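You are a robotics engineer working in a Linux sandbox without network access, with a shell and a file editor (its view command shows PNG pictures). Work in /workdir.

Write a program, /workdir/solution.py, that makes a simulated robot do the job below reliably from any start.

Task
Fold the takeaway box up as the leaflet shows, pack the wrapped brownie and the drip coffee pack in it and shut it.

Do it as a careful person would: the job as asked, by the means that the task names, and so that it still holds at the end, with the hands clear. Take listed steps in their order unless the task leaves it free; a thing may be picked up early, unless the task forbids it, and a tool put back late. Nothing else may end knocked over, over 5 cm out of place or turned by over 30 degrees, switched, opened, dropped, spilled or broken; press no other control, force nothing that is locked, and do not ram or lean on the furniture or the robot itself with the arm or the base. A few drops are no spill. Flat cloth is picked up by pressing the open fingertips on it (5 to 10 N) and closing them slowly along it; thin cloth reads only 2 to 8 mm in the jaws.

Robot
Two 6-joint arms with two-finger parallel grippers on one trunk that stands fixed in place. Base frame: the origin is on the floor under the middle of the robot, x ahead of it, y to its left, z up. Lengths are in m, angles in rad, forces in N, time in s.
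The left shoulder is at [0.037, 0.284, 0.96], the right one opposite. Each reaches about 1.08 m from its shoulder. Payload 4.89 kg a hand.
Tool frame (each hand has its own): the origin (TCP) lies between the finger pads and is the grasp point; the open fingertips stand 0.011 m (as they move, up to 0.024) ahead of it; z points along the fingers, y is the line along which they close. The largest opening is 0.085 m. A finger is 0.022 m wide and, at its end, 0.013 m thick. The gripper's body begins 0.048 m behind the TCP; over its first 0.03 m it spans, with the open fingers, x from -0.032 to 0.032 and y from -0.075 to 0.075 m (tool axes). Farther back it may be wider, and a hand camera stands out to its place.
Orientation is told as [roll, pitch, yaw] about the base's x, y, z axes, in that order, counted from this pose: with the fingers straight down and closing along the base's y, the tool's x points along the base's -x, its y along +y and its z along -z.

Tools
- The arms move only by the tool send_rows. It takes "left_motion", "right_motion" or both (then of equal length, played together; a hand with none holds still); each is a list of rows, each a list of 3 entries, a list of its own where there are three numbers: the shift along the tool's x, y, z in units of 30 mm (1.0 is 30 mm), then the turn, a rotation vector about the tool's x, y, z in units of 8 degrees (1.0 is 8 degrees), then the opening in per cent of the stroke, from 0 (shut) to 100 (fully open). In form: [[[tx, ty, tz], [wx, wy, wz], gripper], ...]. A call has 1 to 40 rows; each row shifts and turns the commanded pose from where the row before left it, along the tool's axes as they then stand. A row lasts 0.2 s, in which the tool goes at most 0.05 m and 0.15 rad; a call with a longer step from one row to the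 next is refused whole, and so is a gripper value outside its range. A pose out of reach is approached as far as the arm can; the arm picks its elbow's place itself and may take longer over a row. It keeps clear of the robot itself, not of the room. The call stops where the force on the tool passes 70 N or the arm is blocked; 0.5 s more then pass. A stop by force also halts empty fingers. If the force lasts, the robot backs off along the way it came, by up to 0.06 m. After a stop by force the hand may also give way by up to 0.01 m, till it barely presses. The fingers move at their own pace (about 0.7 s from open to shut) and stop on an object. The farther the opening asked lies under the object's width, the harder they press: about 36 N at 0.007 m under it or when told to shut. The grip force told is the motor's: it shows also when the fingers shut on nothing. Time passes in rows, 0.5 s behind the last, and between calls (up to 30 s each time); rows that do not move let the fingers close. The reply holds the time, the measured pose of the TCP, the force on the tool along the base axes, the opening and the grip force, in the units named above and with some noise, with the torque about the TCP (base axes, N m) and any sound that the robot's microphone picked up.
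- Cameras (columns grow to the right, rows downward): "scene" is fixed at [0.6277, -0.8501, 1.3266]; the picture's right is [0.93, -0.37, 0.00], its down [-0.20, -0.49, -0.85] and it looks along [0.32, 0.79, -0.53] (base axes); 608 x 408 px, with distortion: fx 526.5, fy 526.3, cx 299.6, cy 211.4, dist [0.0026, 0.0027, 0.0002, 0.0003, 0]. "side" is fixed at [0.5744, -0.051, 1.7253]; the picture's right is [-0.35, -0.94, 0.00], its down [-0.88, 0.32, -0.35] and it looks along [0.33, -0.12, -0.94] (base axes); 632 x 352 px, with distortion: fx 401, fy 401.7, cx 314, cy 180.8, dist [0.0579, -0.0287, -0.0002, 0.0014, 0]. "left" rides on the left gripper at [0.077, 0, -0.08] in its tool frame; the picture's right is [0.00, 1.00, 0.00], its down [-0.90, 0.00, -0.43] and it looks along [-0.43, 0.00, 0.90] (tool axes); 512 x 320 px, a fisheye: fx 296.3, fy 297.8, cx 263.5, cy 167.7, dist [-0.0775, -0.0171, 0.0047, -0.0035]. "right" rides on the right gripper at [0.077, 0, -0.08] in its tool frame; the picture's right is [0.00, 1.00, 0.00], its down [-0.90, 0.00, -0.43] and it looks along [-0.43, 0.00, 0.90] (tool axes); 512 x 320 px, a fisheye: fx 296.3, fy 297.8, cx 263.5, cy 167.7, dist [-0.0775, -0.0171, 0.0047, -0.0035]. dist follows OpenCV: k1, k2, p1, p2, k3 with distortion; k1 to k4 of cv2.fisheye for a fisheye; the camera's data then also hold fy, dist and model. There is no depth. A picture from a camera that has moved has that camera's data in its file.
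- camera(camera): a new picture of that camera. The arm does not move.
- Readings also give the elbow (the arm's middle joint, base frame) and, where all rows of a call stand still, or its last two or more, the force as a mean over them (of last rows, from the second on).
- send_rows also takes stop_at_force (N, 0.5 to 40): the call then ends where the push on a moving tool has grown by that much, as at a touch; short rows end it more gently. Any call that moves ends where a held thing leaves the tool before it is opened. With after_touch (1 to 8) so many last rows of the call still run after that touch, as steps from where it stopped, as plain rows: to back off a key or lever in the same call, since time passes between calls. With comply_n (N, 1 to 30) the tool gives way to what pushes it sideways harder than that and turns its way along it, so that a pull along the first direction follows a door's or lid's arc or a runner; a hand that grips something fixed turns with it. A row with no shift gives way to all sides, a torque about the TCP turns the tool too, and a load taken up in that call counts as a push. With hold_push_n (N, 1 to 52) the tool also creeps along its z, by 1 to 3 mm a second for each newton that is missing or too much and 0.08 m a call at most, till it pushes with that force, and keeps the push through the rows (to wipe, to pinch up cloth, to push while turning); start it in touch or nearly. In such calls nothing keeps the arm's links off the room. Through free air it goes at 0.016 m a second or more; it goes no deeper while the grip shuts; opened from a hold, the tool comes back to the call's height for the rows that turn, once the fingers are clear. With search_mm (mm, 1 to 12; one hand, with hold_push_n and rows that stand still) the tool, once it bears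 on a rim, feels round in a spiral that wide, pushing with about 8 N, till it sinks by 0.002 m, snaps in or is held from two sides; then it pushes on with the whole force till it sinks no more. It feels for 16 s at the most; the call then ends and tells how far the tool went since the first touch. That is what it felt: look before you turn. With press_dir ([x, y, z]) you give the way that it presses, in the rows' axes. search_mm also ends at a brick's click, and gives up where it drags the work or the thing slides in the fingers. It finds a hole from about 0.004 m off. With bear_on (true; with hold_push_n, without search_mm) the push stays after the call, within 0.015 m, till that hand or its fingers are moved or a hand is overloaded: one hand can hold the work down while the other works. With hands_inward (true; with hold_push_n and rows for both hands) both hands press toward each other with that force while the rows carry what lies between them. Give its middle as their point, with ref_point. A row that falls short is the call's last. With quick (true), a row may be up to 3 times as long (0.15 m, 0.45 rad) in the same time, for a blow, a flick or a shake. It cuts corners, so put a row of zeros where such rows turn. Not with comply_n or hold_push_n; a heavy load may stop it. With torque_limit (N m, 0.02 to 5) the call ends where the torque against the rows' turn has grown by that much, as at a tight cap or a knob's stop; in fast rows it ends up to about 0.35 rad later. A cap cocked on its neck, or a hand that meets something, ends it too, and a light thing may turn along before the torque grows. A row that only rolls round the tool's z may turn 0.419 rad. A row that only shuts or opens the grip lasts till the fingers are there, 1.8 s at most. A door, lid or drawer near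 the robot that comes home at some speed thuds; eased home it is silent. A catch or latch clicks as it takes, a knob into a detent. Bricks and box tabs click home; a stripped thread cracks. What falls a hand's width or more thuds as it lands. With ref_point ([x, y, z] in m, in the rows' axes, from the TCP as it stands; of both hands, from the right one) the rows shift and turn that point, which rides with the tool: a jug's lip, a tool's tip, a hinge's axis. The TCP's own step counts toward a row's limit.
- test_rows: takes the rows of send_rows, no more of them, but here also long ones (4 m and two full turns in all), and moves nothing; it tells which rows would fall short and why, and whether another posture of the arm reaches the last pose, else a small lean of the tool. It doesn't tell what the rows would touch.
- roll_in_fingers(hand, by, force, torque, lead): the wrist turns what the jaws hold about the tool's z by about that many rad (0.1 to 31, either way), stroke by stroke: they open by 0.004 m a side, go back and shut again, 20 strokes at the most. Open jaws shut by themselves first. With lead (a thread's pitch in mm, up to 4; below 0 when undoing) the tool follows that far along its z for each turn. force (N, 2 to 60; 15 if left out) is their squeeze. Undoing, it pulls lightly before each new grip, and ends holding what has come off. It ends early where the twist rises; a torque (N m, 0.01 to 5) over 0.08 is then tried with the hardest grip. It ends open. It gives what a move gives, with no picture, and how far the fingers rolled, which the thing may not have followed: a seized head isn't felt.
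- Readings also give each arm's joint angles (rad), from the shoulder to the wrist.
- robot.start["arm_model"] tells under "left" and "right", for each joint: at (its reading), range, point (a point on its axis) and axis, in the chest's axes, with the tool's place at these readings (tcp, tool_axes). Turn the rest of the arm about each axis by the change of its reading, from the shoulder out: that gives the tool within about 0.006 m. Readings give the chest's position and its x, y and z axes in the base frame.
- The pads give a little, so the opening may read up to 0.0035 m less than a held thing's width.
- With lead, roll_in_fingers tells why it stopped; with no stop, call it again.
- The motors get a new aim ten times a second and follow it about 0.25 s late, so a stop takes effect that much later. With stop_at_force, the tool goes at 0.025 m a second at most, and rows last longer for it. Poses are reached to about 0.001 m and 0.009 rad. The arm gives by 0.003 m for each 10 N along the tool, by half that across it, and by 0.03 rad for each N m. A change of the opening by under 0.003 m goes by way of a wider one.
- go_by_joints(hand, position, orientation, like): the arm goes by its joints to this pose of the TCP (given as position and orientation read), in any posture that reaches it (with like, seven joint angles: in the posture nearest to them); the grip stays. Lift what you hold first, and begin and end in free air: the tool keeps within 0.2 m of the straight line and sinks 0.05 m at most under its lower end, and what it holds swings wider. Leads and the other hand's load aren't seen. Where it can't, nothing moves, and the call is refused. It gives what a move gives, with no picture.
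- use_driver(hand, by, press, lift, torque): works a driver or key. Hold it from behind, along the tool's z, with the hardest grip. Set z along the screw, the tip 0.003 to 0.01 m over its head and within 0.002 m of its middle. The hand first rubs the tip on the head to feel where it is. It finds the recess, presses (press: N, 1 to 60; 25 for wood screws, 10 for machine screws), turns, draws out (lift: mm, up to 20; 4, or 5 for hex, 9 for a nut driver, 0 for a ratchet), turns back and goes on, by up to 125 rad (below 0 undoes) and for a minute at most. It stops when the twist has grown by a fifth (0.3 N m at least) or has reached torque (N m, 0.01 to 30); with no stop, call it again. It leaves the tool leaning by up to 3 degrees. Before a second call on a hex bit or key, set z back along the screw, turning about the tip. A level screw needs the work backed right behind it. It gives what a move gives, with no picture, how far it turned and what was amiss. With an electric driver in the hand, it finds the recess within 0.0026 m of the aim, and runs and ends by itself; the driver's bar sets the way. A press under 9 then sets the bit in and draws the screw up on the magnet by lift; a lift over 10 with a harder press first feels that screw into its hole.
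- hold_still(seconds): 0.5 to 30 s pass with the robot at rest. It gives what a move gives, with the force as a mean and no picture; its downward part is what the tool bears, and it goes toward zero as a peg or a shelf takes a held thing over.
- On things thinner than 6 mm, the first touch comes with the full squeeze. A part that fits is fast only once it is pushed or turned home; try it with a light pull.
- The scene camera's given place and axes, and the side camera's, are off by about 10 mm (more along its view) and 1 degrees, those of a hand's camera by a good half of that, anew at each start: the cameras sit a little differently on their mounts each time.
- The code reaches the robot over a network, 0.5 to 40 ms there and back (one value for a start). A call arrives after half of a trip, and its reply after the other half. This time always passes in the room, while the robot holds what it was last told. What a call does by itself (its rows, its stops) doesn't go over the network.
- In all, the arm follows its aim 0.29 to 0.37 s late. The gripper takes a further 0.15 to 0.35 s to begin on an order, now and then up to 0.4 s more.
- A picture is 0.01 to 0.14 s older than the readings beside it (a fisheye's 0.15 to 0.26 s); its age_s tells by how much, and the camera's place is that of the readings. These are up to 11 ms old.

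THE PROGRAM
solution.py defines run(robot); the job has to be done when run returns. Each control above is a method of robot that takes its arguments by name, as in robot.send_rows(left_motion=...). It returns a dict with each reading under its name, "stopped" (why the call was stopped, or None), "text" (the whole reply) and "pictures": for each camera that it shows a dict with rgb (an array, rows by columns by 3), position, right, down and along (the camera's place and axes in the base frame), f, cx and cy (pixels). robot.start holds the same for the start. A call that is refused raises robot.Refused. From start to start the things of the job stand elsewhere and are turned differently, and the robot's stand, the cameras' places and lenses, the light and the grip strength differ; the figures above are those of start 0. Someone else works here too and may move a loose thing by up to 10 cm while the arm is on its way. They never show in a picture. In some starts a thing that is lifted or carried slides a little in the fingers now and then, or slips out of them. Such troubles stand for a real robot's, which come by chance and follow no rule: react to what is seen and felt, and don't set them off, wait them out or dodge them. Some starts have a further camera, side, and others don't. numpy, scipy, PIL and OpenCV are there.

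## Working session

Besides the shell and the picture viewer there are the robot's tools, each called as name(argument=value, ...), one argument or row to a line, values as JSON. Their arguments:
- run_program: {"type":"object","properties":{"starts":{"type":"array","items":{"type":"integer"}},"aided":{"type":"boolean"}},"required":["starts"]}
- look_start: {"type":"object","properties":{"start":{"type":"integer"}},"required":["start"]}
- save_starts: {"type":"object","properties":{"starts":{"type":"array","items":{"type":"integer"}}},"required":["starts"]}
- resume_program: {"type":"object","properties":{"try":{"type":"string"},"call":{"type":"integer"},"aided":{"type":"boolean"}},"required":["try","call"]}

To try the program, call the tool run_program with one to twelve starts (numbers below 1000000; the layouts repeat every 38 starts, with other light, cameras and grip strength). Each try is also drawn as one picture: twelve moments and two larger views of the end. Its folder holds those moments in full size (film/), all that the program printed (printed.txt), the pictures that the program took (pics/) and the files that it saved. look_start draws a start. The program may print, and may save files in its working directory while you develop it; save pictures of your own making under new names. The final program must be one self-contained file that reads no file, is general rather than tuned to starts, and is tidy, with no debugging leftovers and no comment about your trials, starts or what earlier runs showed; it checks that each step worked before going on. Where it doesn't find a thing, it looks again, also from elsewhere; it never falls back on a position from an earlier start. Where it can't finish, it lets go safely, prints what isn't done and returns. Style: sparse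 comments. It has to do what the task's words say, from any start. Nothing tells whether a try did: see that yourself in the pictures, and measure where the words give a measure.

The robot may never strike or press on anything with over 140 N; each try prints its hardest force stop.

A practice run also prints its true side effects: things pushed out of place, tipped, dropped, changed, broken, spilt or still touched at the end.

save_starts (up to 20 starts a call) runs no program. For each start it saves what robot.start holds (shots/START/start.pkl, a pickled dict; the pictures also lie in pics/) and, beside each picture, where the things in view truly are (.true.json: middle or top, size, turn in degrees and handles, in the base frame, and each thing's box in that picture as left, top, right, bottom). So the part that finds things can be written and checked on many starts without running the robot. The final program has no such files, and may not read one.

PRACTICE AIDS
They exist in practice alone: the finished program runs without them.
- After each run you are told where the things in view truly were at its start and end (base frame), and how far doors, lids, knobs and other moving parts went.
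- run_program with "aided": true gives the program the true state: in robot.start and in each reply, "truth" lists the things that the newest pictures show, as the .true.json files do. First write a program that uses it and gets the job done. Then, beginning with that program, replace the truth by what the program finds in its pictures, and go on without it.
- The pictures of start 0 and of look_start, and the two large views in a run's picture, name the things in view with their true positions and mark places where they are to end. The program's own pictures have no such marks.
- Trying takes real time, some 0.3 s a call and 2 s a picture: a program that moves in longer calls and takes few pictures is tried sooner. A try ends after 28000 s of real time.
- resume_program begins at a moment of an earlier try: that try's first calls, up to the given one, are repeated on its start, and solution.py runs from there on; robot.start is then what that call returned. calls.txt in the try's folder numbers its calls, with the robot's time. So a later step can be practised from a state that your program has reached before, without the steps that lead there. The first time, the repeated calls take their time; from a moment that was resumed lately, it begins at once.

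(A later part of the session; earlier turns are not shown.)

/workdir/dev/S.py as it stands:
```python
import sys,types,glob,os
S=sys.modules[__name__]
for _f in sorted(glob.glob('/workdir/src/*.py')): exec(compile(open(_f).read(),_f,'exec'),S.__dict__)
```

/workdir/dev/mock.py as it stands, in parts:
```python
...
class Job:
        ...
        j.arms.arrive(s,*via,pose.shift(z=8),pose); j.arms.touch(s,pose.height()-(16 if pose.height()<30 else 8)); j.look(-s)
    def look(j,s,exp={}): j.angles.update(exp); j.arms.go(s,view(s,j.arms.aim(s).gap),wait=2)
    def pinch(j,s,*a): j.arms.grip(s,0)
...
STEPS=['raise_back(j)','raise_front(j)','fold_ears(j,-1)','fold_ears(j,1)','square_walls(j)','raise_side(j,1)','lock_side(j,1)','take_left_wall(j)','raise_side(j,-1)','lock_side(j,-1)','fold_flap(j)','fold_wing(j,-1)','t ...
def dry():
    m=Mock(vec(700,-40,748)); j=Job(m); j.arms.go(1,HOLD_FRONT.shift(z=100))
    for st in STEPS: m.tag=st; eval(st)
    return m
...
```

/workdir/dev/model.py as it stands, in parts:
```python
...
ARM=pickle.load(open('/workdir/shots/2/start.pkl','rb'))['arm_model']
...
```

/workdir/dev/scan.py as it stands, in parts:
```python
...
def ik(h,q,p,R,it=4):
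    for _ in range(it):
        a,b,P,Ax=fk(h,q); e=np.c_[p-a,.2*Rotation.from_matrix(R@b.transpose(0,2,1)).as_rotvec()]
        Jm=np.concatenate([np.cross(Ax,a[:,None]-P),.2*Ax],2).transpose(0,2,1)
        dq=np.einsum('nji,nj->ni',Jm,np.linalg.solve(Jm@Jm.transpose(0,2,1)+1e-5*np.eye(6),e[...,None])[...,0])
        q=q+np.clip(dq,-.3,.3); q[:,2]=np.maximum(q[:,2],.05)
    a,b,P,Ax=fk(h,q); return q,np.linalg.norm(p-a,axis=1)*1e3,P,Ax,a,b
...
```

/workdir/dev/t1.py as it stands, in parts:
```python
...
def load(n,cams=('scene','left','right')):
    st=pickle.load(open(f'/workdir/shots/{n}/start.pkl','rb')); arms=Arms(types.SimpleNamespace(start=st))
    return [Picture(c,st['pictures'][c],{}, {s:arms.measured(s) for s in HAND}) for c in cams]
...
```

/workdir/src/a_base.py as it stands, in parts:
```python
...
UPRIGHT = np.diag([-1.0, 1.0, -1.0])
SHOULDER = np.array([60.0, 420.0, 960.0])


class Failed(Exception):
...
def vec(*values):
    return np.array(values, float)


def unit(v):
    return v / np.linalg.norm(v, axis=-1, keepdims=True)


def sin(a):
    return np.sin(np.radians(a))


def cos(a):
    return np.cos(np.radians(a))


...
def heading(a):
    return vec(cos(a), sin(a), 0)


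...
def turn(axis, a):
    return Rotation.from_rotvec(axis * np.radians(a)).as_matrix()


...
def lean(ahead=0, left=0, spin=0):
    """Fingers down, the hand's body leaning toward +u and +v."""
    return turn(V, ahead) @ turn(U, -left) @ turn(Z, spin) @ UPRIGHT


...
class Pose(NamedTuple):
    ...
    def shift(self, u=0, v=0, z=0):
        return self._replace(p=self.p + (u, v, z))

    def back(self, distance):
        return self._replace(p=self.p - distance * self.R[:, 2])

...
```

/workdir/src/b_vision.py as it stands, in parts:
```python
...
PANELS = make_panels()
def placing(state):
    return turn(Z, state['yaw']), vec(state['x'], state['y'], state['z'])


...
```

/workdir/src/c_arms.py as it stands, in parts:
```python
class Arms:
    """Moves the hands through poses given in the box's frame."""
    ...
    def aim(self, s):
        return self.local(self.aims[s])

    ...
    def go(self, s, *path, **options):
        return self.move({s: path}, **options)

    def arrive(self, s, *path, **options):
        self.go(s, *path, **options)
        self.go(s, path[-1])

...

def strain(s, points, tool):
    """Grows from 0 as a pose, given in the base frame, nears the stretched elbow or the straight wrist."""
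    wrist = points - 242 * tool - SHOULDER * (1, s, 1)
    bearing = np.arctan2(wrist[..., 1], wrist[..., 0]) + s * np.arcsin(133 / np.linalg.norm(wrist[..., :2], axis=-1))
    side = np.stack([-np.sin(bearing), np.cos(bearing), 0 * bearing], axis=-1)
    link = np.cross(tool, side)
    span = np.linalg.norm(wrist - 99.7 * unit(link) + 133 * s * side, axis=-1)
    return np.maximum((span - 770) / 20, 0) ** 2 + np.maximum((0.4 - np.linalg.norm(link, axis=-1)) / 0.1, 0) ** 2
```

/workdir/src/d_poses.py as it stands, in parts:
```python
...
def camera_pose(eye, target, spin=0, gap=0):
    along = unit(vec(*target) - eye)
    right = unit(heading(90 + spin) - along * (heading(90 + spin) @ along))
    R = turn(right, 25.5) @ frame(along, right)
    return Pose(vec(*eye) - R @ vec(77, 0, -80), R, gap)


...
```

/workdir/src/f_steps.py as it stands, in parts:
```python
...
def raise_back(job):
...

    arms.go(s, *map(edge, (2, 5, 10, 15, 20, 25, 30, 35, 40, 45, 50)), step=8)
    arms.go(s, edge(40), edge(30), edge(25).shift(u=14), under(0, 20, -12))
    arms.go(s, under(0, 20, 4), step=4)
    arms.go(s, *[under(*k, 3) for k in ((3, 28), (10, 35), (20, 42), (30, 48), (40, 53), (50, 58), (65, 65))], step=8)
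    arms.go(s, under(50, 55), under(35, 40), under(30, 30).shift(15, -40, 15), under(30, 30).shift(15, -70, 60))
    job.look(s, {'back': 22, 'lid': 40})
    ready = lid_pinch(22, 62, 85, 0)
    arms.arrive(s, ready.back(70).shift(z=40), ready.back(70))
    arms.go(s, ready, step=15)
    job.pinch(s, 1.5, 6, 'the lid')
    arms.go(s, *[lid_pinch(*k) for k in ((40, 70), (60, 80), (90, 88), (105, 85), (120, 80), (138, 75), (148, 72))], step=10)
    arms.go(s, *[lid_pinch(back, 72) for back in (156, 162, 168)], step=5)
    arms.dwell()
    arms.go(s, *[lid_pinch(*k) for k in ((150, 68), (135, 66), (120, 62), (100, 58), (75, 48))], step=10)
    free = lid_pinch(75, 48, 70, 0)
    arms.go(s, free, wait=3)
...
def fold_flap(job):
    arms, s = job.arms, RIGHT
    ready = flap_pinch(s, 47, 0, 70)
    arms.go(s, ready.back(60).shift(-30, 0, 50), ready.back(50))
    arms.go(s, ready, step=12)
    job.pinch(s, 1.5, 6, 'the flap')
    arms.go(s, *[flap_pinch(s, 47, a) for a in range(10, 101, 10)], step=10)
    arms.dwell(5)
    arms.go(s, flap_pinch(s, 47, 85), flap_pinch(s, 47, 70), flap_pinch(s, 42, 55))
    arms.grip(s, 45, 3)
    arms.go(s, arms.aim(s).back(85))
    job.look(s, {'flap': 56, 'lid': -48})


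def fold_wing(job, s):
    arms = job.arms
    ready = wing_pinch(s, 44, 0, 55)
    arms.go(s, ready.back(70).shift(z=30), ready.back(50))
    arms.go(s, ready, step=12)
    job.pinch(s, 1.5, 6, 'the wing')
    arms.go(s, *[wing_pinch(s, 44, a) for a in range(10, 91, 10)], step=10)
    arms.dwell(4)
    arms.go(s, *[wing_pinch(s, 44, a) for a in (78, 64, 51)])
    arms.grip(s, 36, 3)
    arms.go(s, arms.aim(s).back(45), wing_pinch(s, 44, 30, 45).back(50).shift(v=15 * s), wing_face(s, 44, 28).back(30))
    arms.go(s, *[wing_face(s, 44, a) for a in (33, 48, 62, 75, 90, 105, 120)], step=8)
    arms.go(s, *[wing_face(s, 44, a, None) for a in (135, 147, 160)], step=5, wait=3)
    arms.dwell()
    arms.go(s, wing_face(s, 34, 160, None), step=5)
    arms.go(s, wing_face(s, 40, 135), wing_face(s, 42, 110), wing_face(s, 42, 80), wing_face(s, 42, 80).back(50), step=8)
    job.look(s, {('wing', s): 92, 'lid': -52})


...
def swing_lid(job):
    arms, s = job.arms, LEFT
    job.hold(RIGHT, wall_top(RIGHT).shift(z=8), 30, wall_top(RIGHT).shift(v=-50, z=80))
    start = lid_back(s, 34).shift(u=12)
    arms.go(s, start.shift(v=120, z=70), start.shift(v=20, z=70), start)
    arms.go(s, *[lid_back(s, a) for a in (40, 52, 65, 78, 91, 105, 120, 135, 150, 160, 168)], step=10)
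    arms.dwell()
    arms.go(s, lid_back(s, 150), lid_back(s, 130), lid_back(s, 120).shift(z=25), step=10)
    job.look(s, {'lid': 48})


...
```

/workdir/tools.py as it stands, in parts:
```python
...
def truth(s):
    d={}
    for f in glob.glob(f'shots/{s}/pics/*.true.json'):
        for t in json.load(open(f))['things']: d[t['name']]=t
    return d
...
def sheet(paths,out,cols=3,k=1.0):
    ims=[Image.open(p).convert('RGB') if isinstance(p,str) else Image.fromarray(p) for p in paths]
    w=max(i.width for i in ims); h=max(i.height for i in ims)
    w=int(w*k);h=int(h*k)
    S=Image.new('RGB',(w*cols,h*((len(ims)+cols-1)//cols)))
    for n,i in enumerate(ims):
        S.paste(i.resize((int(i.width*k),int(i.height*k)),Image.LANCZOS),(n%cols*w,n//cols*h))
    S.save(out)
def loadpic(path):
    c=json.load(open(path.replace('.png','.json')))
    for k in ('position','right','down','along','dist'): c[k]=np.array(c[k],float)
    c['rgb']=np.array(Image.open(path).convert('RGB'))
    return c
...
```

```bash
cd /workdir; cat runs/064_start0/log.txt runs/064_start1/log.txt | cut -c1-420; python -c "
from tools import *
sheet(sorted(glob.glob('runs/064_start16/pics/*.png'))[4:]+sorted(glob.glob('runs/064_start1/pics/*.png'))[-1:]+sorted(glob.glob('runs/064_start0/pics/*.png'))[-1:],'v/a.png',4,.8)"
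```

```text
1 t=6 stereo:628<survey:640<survey:1171 l* p=[-114,172,275] h=252.2 g=85.2 F=[1,1,2] r* p=[-114,-171,275] h=251.9 g=85.1 F=[0,1,-1]   
4 t=9 stereo:628<survey:644<survey:1171 l* p=[-24,139,137] h=106.3 g=85.2 F=[0,0,1] r* p=[-27,-83,159] h=143.5 g=85.1 F=[0,0,-1]   
7 t=11 stereo:628<survey:644<survey:1171 l* p=[-26,119,142] h=109.1 g=85.2 F=[0,0,-1] r* p=[-25,-104,150] h=121.5 g=85.1 F=[0,0,0]   left hand out of reach, approached as far as the arm can: row 6 (row 6: joint 3 at its end (1 is at the shoulder); short by 0.002 m and 0.052 rad)
1 t=6 stereo:628<survey:640<survey:1171 l* p=[-256,173,270] h=255.4 g=85.3 F=[0,-1,0] r* p=[-98,-237,283] h=268.6 g=85.2 F=[0,0,0]  stopped in row 4 (left hand): the arm was blocked (forearm on something outside); the commanded pose is now the measured one 
```

View /workdir/v/a.png

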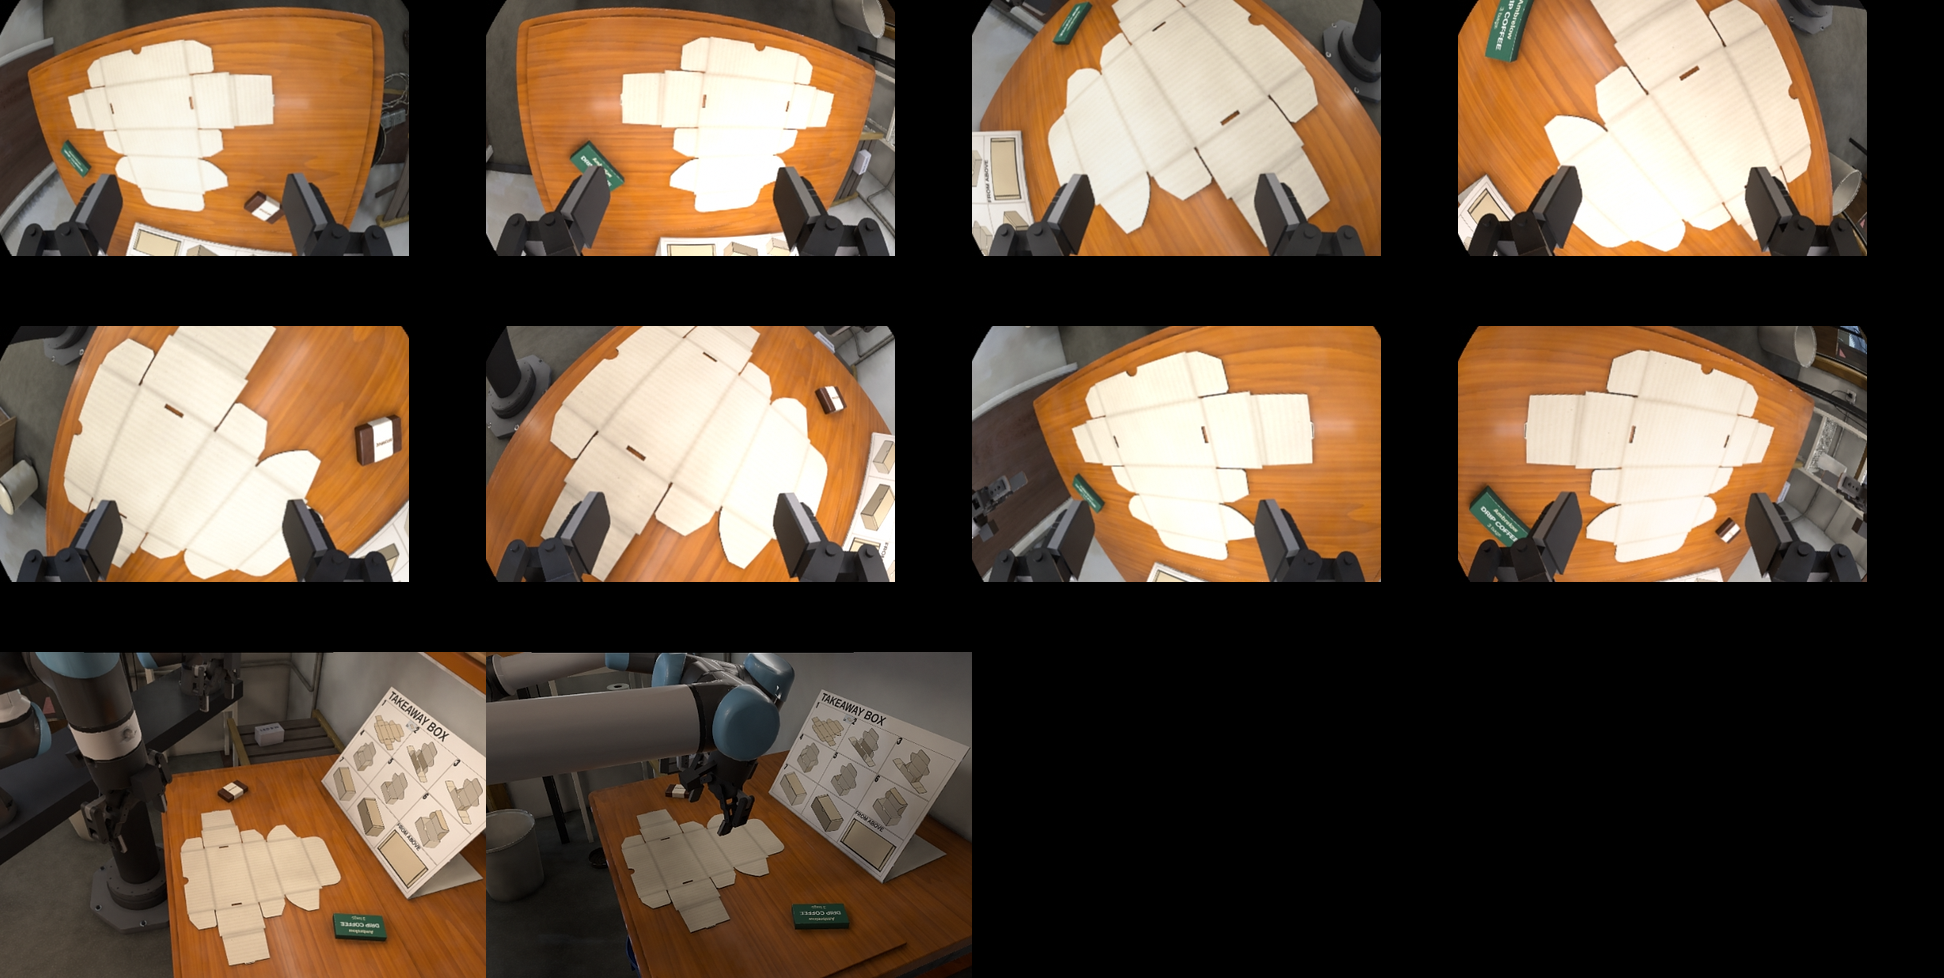

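```bash
cd /workdir; python -c "
from tools import *
import pickle
for n in (1,4,0,8):
    st=pickle.load(open(f'shots/{n}/start.pkl','rb')); print(n,[(k,st[k]) for k in ('left_position','left_elbow','right_position','right_elbow')], {c:np.round(p['position'],2).tolist() for c,p in st['pictures'].items() if c[0]=='s'})
print(os.listdir('runs/064_start1/film'))
F=sorted(glob.glob('runs/064_start1/film/*'))
sheet(['shots/1/pics/000_side.png','shots/4/pics/000_side.png','shots/4/pics/000_scene.png']+[F[0],F[-2],F[-1]],'v/a.png',3,.9)"
```

```text
1 [('left_position', [0.3849, 0.0474, 1.0127]), ('left_elbow', [0.0621, 0.4108, 1.3848]), ('right_position', [0.5994, -0.407, 1.0286]), ('right_elbow', [0.1085, -0.4226, 1.3828])] {'scene': [0.95, -0.64, 1.43], 'side': [0.38, -0.27, 1.67]}
4 [('left_position', [0.2996, 0.5055, 0.9604]), ('left_elbow', [-0.1028, 0.2073, 1.2933]), ('right_position', [0.6382, -0.3833, 1.0134]), ('right_elbow', [0.1531, -0.4282, 1.3734])] {'scene': [-0.06, 0.26, 1.65], 'side': [0.38, -0.2, 2.2]}
0 [('left_position', [0.6397, 0.1874, 1.0837]), ('left_elbow', [0.1777, 0.3937, 1.3693]), ('right_position', [0.5612, -0.3119, 1.0103]), ('right_elbow', [0.0883, -0.415, 1.3822])] {'scene': [0.63, -0.85, 1.33], 'side': [0.57, -0.05, 1.73]}
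8 [('left_position', [0.5756, 0.2723, 0.998]), ('left_elbow', [0.1133, 0.4126, 1.383]), ('right_position', [0.6532, -0.3614, 1.0396]), ('right_elbow', [0.1591, -0.426, 1.3718])] {'scene': [0.58, 0.53, 1.5], 'side': [0.64, -0.25, 1.73]}
['05_6s.png', '01_0s.png', '03_6s.png', '11_6s.png', '02_6s.png', '04_6s.png', '00_0s.png', '07_6s.png', '10_6s.png', '08_6s.png', '09_6s.png', '06_6s.png']
```

View /workdir/v/a.png

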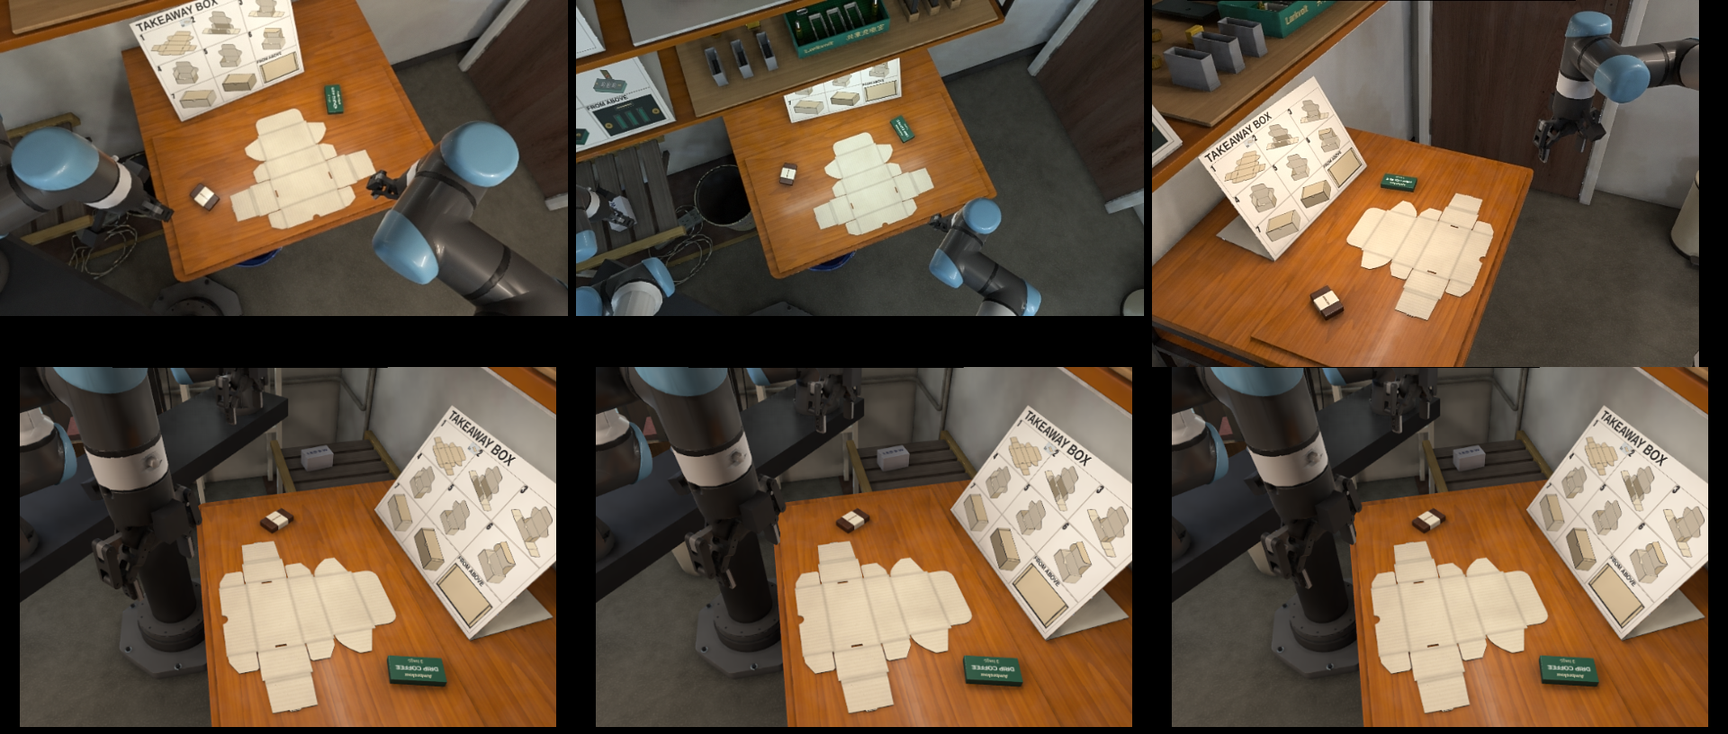

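```bash
cd /workdir; python -c "
from tools import *
sheet(['shots/4/pics/000_side.png','shots/4/pics/000_scene.png','shots/2/pics/000_scene.png','shots/2/pics/000_side.png'],'v/a.png',2,1.5)"
```

```text
(no output)
```

View /workdir/v/a.png

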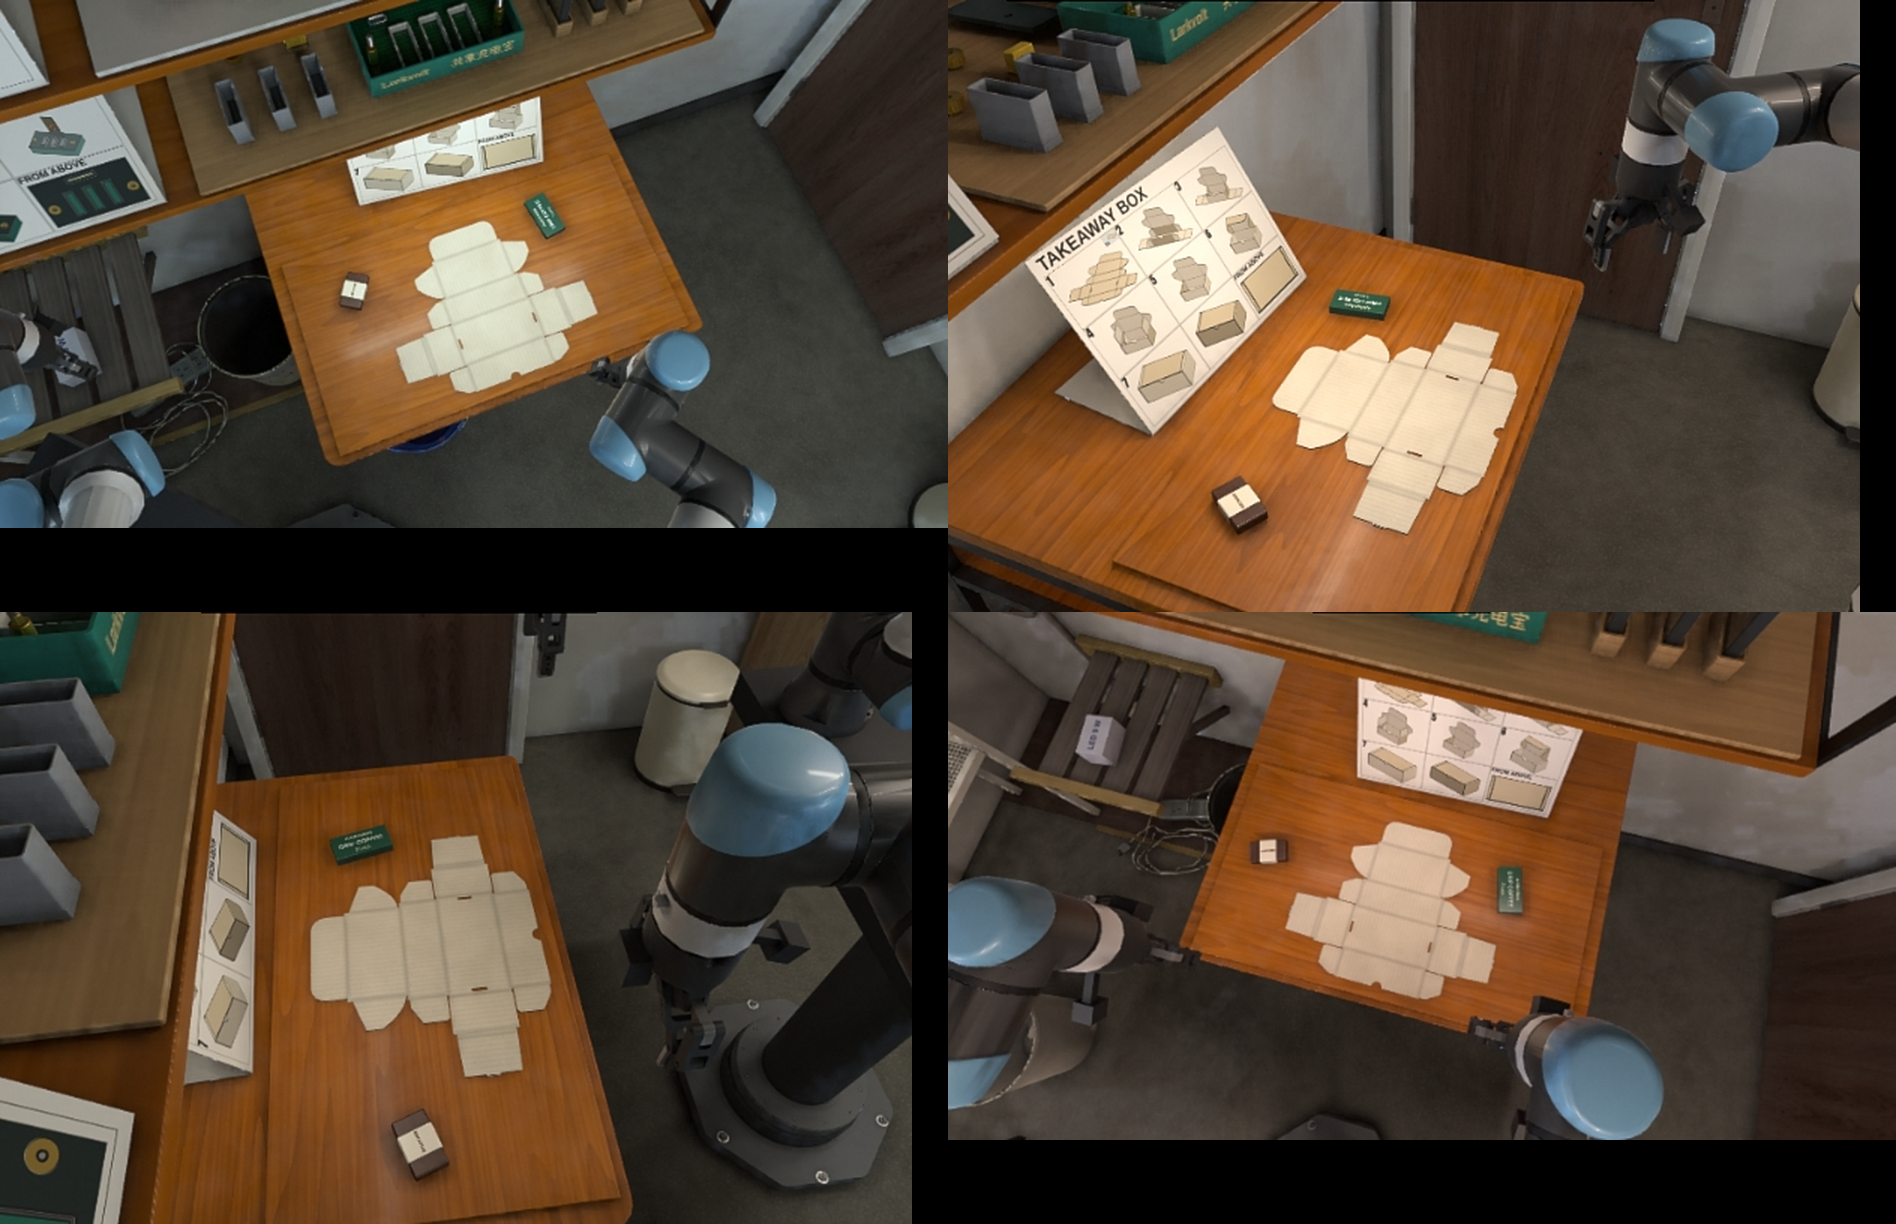

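```bash
cd /workdir; python - <<'E'
import sys; sys.path[:0]=['/workdir','/workdir/dev']
from scan import *
import tools
def ray(n,cam,px,ox,oy):
    c=tools.loadpic(f'shots/{n}/pics/000_{cam}.png'); u,v=(px[0]-ox)/1.5,(px[1]-oy)/1.5
    a=cv2.undistortPoints(np.array([[[u,v]]],float),np.array([[c['f'],0,c['cx']],[0,c['fy'],c['cy']],[0,0,1]]),c['dist'])[0,0]
    b=tools.truth(n)['takeaway box']; Q=turn(Z,b['yaw']+90); O=np.array(b['centre'])*1e3*(1,1,0)-137*Q[:,0]
    return Q.T@(c['position']*1e3-O),Q.T@(a[0]*c['right']+a[1]*c['down']+c['along'])
R=[ray(4,'side',(2,269),0,0),ray(4,'side',(700,42),0,0),ray(4,'scene',(950,318),948,0),ray(4,'scene',(1340,3),948,0),ray(2,'scene',(168,1220),0,612),ray(2,'scene',(235,616),0,612),ray(2,'side',(1800,775),948,612),ray(2,'side',(1100,618),948,612)]
for z in (1100,1200,1250,1300,1350): print(z,[tuple(np.round((o+d*(z-o[2])/d[2])[:2]).astype(int).tolist()) for o,d in R])
print('leaflet foot',[np.round(o+d*(740-o[2])/d[2]) for o,d in (ray(4,'side',(358,204),0,0),ray(4,'side',(543,163),0,0),ray(2,'side',(1358,779),948,612),ray(2,'side',(1551,816),948,612))])
Q=turn(Z,45); O=vec(629,-205,0)-137*Q[:,0]
for P in (Pose(vec(385,47,1013),lean()),Pose(vec(421,16,1018),camera_pose(vec(-190,200,350),(-20,90,0)).R)):
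    q,e,Pp,*_=ik('left',np.array(M.ARM['left']['at'])[J][None],P.p[None]/1e3,P.R[None],80)
    print(np.degrees(q).round(),((Pp[0]*1e3-O)@Q).round().tolist())
E
```

```text
1100 [(433, 755), (413, -464), (524, 388), (512, -528), (405, 428), (393, -306), (465, -519), (452, 519)]
1200 [(381, 703), (362, -405), (406, 465), (396, -285), (369, 452), (359, -132), (398, -452), (388, 424)]
1250 [(355, 677), (337, -376), (347, 504), (339, -163), (351, 464), (342, -45), (365, -418), (355, 376)]
1300 [(328, 650), (312, -347), (288, 542), (281, -42), (333, 476), (325, 41), (332, -384), (323, 329)]
1350 [(302, 624), (287, -318), (229, 581), (223, 80), (315, 488), (309, 128), (299, -350), (291, 281)]
leaflet foot [array([497., 201., 740.]), array([ 442., -217.,  740.]), array([455., 163., 740.]), array([ 479., -267.,  740.])]
[[ 33.   1. 108. 109.  90.  33.]] [[177.0, 844.0, 960.0], [41.0, 816.0, 960.0], [171.0, 837.0, 1385.0], [247.0, 475.0, 1255.0], [122.0, 449.0, 1255.0], [143.0, 351.0, 1155.0]]
[[ 28.   2. 109. 118.  77.  22.]] [[177.0, 844.0, 960.0], [45.0, 804.0, 960.0], [175.0, 825.0, 1385.0], [282.0, 476.0, 1241.0], [160.0, 439.0, 1241.0], [172.0, 327.0, 1156.0]]
```

```bash
cd /workdir; python - <<'E'
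p='src/c_arms.py'; t=open(p).read()
t=t[:t.index('def strain(')]+'''def strain(s, points, tool, table):
    """Grows from 0 as a TCP and tool direction bring the arm near its limits, the wall shelf or the leaflet."""
    base, (axes, origin) = SHOULDER * (1, s, 1), placing(table)
    wrist = points - 242 * tool - base
    bearing = np.arctan2(wrist[..., 1], wrist[..., 0]) + s * np.arcsin(133 / np.maximum(np.hypot(wrist[..., 0], wrist[..., 1]), 133))
    side = np.stack([-np.sin(bearing), np.cos(bearing), 0 * bearing], axis=-1)
    link = np.cross(tool, side)
    end = wrist - 99.7 * unit(link) + 133 * s * side
    span = np.linalg.norm(end, axis=-1, keepdims=True)
    along = (span ** 2 + 425 ** 2 - 392 ** 2) / (2 * span)
    elbow = unit(end) * along + np.cross(unit(end), side) * np.sqrt(np.maximum(425 ** 2 - along ** 2, 0))
    arm = (vec(wrist, *np.linspace(elbow, end, 7)) + base - origin) @ axes
    excesses = ((span[..., 0] - 770) / 30, (0.4 - np.linalg.norm(link, axis=-1)) / 0.15, (arm[0, ..., 0] - LEAFLET_DEPTH + 90) / 20,
                (np.minimum(arm[..., 0] - SHELF_DEPTH, arm[..., 2] - SHELF_HEIGHT).max(0) + 90) / 20)
    return sum(np.maximum(excess, 0) ** 2 for excess in excesses)


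'''
open(p,'w').write(t)
p='src/a_base.py'; t=open(p).read()
t=t.replace("SHOULDER = np.array([60.0, 420.0, 960.0])\n","SHOULDER = np.array([60.0, 420.0, 960.0])\nLEAFLET_DEPTH, SHELF_DEPTH, SHELF_HEIGHT = 450, 350, 490  # from the table's near edge\n")
open(p,'w').write(t)
p='src/f_steps.py'; t=open(p).read()
t=t.replace("arms.arrive(s, ready.back(70).shift(z=40), ready.back(70))","arms.arrive(s, ready.shift(-20, -130, 20), ready.shift(v=-90))")
t=t.replace("arms.go(s, ready.back(60).shift(-30, 0, 50), ready.back(50))","arms.go(s, ready.shift(-30, -110, 20), ready.shift(v=-60))")
t=t.replace("    arms.go(s, arms.aim(s).back(85))\n    job.look(s, {'flap'","    arms.go(s, arms.aim(s).shift(v=-75))\n    job.look(s, {'flap'")
t=t.replace("arms.go(s, ready.back(70).shift(z=30), ready.back(50))","arms.go(s, ready.shift(-30, 100 * s, 20), ready.shift(v=55 * s))")
t=t.replace("arms.go(s, start.shift(v=120, z=70), start.shift(v=20, z=70), start)","arms.go(s, start.shift(-40, 150, 60), start.shift(v=110, z=20), start)")
open(p,'w').write(t)
E
sed -i 's/j.arms.go(s,view(s,j.arms.aim(s).gap),wait=2)/j.arms.go(s,view(s),wait=2)/' dev/mock.py
cat > dev/scan3.py <<'E'
import sys; sys.path[:0]=['/workdir','/workdir/dev']
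from mock import *
import tools
m=dry()
G=vec(*product(range(70,200,8),range(-120,121,20),range(-50,51,5)))
def table(n):
    b=tools.truth(n)['takeaway box']; yaw=45 if n in (1,4) else 0; O=np.array(b['centre'])*1e3-138*heading(yaw)
    return dict(x=O[0],y=O[1],z=748,yaw=yaw)
for n in eval(sys.argv[1]):
    T=table(n); ax,O=placing(T); C=O+(G*(1,1,0))@ax.T; Q=Rotation.from_rotvec(np.outer(G[:,2]+T['yaw'],Z),degrees=True).as_matrix()
    ok=np.min([((C+Q@c-O)@ax[:,0]) for c in PANELS['floor'][2]],0)>=25
    print('start',n); acc={}
    for st in STEPS:
        if st.startswith(('pack','free')): continue
        L=[(s,P[s],i) for i,(t,P,mv) in enumerate(m.log) if t==st for s in mv][::2]; i0=L[0][2]
        c=np.array([strain(s,C[ok]+Q[ok]@P.p,Q[ok]@P.R[:,2],T) for s,P,i in L]); w=c.max(0); acc[st]=w
        k=(w+np.linalg.norm((G[ok]-(100,0,0))/(1500,1000,400),axis=1)).argmin(); j=c[:,k].argmax()
        if w[k]>.3 or abs(G[ok][k][2])>5: print(f'  {st:20} best {w[k]:.1f} at {G[ok][k]} n<1:{(w<1).sum()} worst', L[j][0],L[j][2]-i0,(L[j][1].back(242).p).round())
    w=np.max([acc[s] for s in STEPS[1:10]],0); k=w.argmin(); print('  B',w[k].round(1),G[ok][k],(w<1).sum())
    w=np.max([acc[s] for s in STEPS[10:12]],0); k=w.argmin(); print('  C',w[k].round(1),G[ok][k],(w<1).sum())
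    w=np.max([acc[s] for s in STEPS[-3:]],0); k=w.argmin(); print('  E',w[k].round(1),G[ok][k],(w<1).sum())
E
python dev/scan3.py "(1,4,0,16)"
```

```text
start 1
  raise_back(j)        best 0.0 at [110.  40. -30.] n<1:556 worst 1 0 [-150.  -20.  306.]
  lock_side(j,-1)      best 0.0 at [102.  20. -10.] n<1:1335 worst -1 0 [ -17. -311.  376.]
  fold_flap(j)         best 0.0 at [102.  80. -20.] n<1:543 worst -1 8 [ 193. -363.  246.]
  fold_wing(j,-1)      best 0.0 at [110.  20. -30.] n<1:567 worst -1 100 [ 192. -362.  204.]
  fold_wing(j,1)       best 0.0 at [110.   0.  25.] n<1:730 worst 1 0 [ -8. 302. 377.]
  swing_lid(j)         best 0.0 at [102. -40.  20.] n<1:331 worst 1 40 [120. 115. 340.]
  B 0.1 [ 86. 120.  10.] 21
  C 0.0 [ 94. 120. -15.] 543
  E 0.0 [110.   0.  30.] 331
start 4
  raise_back(j)        best 0.0 at [118.  60. -40.] n<1:208 worst 1 0 [-150.  -20.  306.]
  fold_ears(j,-1)      best 0.0 at [110.   0. -25.] n<1:769 worst 1 0 [ 25.  70. 261.]
  lock_side(j,-1)      best 0.0 at [102.   0. -20.] n<1:1002 worst -1 0 [ -17. -311.  376.]
  fold_flap(j)         best 0.0 at [142.  40. -45.] n<1:232 worst -1 38 [ -23. -278.  218.]
  fold_wing(j,-1)      best 0.0 at [118.  40. -40.] n<1:261 worst -1 0 [  -8. -302.  377.]
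  fold_wing(j,1)       best 0.0 at [102.   0.  15.] n<1:1186 worst 1 0 [ -8. 302. 377.]
  B 0.1 [ 78. 100.  -5.] 10
  C 0.0 [126.   0. -50.] 232
  E 0.0 [  70. -100.    0.] 656
start 0
  raise_back(j)        best 0.0 at [ 94.   0. -15.] n<1:991 worst 1 0 [-150.  -20.  306.]
  fold_flap(j)         best 0.0 at [ 86.   0. -10.] n<1:1171 worst -1 0 [  -4. -297.  384.]
  fold_wing(j,-1)      best 0.0 at [102.   0. -10.] n<1:1244 worst -1 100 [ 192. -362.  204.]
  fold_wing(j,1)       best 0.0 at [118.   0.  35.] n<1:1009 worst 1 0 [ -8. 302. 377.]
  swing_lid(j)         best 0.0 at [102.  40.  20.] n<1:216 worst 1 38 [137. 115. 333.]
  B 0.0 [ 70. -40.   0.] 324
  C 0.0 [ 86.   0. -10.] 1171
  E 0.0 [ 70. 120.   0.] 216
start 16
  raise_back(j)        best 0.0 at [ 94.   0. -15.] n<1:988 worst 1 0 [-150.  -20.  306.]
  fold_flap(j)         best 0.0 at [ 94.   0. -10.] n<1:1220 worst -1 0 [  -4. -297.  384.]
  fold_wing(j,-1)      best 0.0 at [102.   0. -10.] n<1:1298 worst -1 84 [ 184. -277.  176.]
  fold_wing(j,1)       best 0.0 at [102.   0.  10.] n<1:1301 worst 1 0 [ -8. 302. 377.]
  B 0.0 [  70. -120.    0.] 541
  C 0.0 [  86. -120.  -10.] 1220
  E 0.0 [ 70. -20.   0.] 589
```

```bash
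cd /workdir; cat > dev/scan4.py <<'E'
import sys; sys.path[:0]=['/workdir','/workdir/dev']
from mock import *
import tools,inspect
W=[]
_mv=Arms.move
def mv(self,paths,*a,**k):
    f=[x for x in inspect.stack() if x.function not in ('mv','go','arrive','touch','grip','lift','push','bear')][0]
    for s,P in paths.items(): W.extend((self.robot.tag,s,p,f'{f.function}:{f.lineno}[{i}]') for i,p in enumerate(P))
    return _mv(self,paths,*a,**k)
Arms.move=mv
m=dry()
G=vec(*product(range(70,170,12),range(-120,121,40),range(-50,41,10)))
def table(n):
    b=tools.truth(n)['takeaway box']; yaw=45 if n in (1,4) else 0; O=np.array(b['centre'])*1e3-138*heading(yaw)
    return dict(x=O[0],y=O[1],z=748,yaw=yaw)
TT=[table(n) for n in (1,4,0,16,6,24)]
for st in STEPS:
    if st.startswith(('pack','free')): continue
    L=[w for w in W if w[0]==st and not w[3].startswith('look')]; cs=[]
    if not L: continue
    for T in TT:
        ax,O=placing(T); C=O+(G*(1,1,0))@ax.T; Q=Rotation.from_rotvec(np.outer(G[:,2]+T['yaw'],Z),degrees=True).as_matrix()
        cs.append([strain(s,C+Q@P.p,Q@P.R[:,2],T) for _,s,P,_ in L])
    c=np.hstack(cs); bad=c.max(0)>1.5; out=[]; n0=bad.sum()
    while bad.sum()>.003*len(bad):
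        j=((c>.7)&bad).sum(1).argmax(); k=((c[j]>.7)&bad); bad&=~k; out.append(f'{L[j][1]} {L[j][3]}:{k.sum()}')
    print(st,n0,len(bad),out)
E
python dev/scan4.py; grep -n "" src/f_steps.py | sed -n '1,5p;24,30p'
```

```text
raise_back(j) 2360 3780 ['-1 raise_back:38[4]:2321', '-1 raise_back:41[1]:39']
raise_front(j) 984 3780 ['1 raise_front:47[0]:577', '1 hold:32[2]:404']
fold_ears(j,-1) 1966 3780 ['-1 fold_ear:73[0]:1548', '1 fold_ears:87[0]:418']
fold_ears(j,1) 1801 3780 ['1 fold_ear:73[1]:1682', '1 fold_ears:84[0]:78', '-1 fold_ears:85[0]:30']
square_walls(j) 1891 3780 ['1 square_walls:104[1]:1471', '1 square_walls:97[2]:399', '1 square_walls:104[2]:19']
raise_side(j,1) 991 3780 ['1 raise_side:117[3]:831', '1 raise_side:115[8]:160']
lock_side(j,1) 1486 3780 ['1 lock_side:124[1]:1378', '1 lock_side:137[0]:108']
take_left_wall(j) 207 3780 ['1 grip_wall:154[0]:177', '-1 take_left_wall:222[0]:30']
raise_side(j,-1) 197 3780 ['-1 raise_side:117[3]:192']
lock_side(j,-1) 1312 3780 ['-1 lock_side:124[0]:1311']
fold_flap(j) 2268 3780 ['-1 fold_flap:172[1]:2265']
fold_wing(j,-1) 2244 3780 ['-1 fold_wing:193[2]:2234']
take_right_wall(j) 144 3780 ['1 let_wall:165[0]:144']
fold_wing(j,1) 2452 3780 ['1 fold_wing:193[2]:2351', '1 fold_wing:189[8]:79', '1 fold_wing:197[0]:22']
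swing_lid(j) 2390 3780 ['1 swing_lid:278[1]:1852', '-1 hold:32[0]:320', '1 swing_lid:278[2]:213']
tuck_flap(j) 1011 3780 ['1 tuck_flap:290[0]:681', '-1 tuck_flap:302[0]:223', '1 tuck_flap:291[0]:95', '1 tuck_flap:298[0]:10']
square_box(j) 1576 3780 ['1 square_box:309[0]:1215', '-1 square_box:318[0]:264', '1 square_box:309[1]:94']
1:def bite(arms, s, edge, direction, force, clear=0.3):
2:    """Presses a fingertip's side against the cut edge of a flat panel, so that friction can lift it."""
3:    start = edge(0, -9).shift(z=9)
4:    arms.arrive(s, start.shift(z=110), start.shift(z=30), start)
5:    z = clear + (arms.aim(s).p[2] - edge(0, 0).p[2] if arms.touch(s, -4) else 0)
24:
25:    arms.go(s, *map(edge, (2, 5, 10, 15, 20, 25, 30, 35, 40, 45, 50)), step=8)
26:    arms.go(s, edge(40), edge(30), edge(25).shift(u=14), under(0, 20, -12))
27:    arms.go(s, under(0, 20, 4), step=4)
28:    arms.go(s, *[under(*k, 3) for k in ((3, 28), (10, 35), (20, 42), (30, 48), (40, 53), (50, 58), (65, 65))], step=8)
29:    arms.go(s, under(50, 55), under(35, 40), under(30, 30).shift(15, -40, 15), under(30, 30).shift(15, -70, 60))
30:    job.look(s, {'back': 22, 'lid': 40})
```

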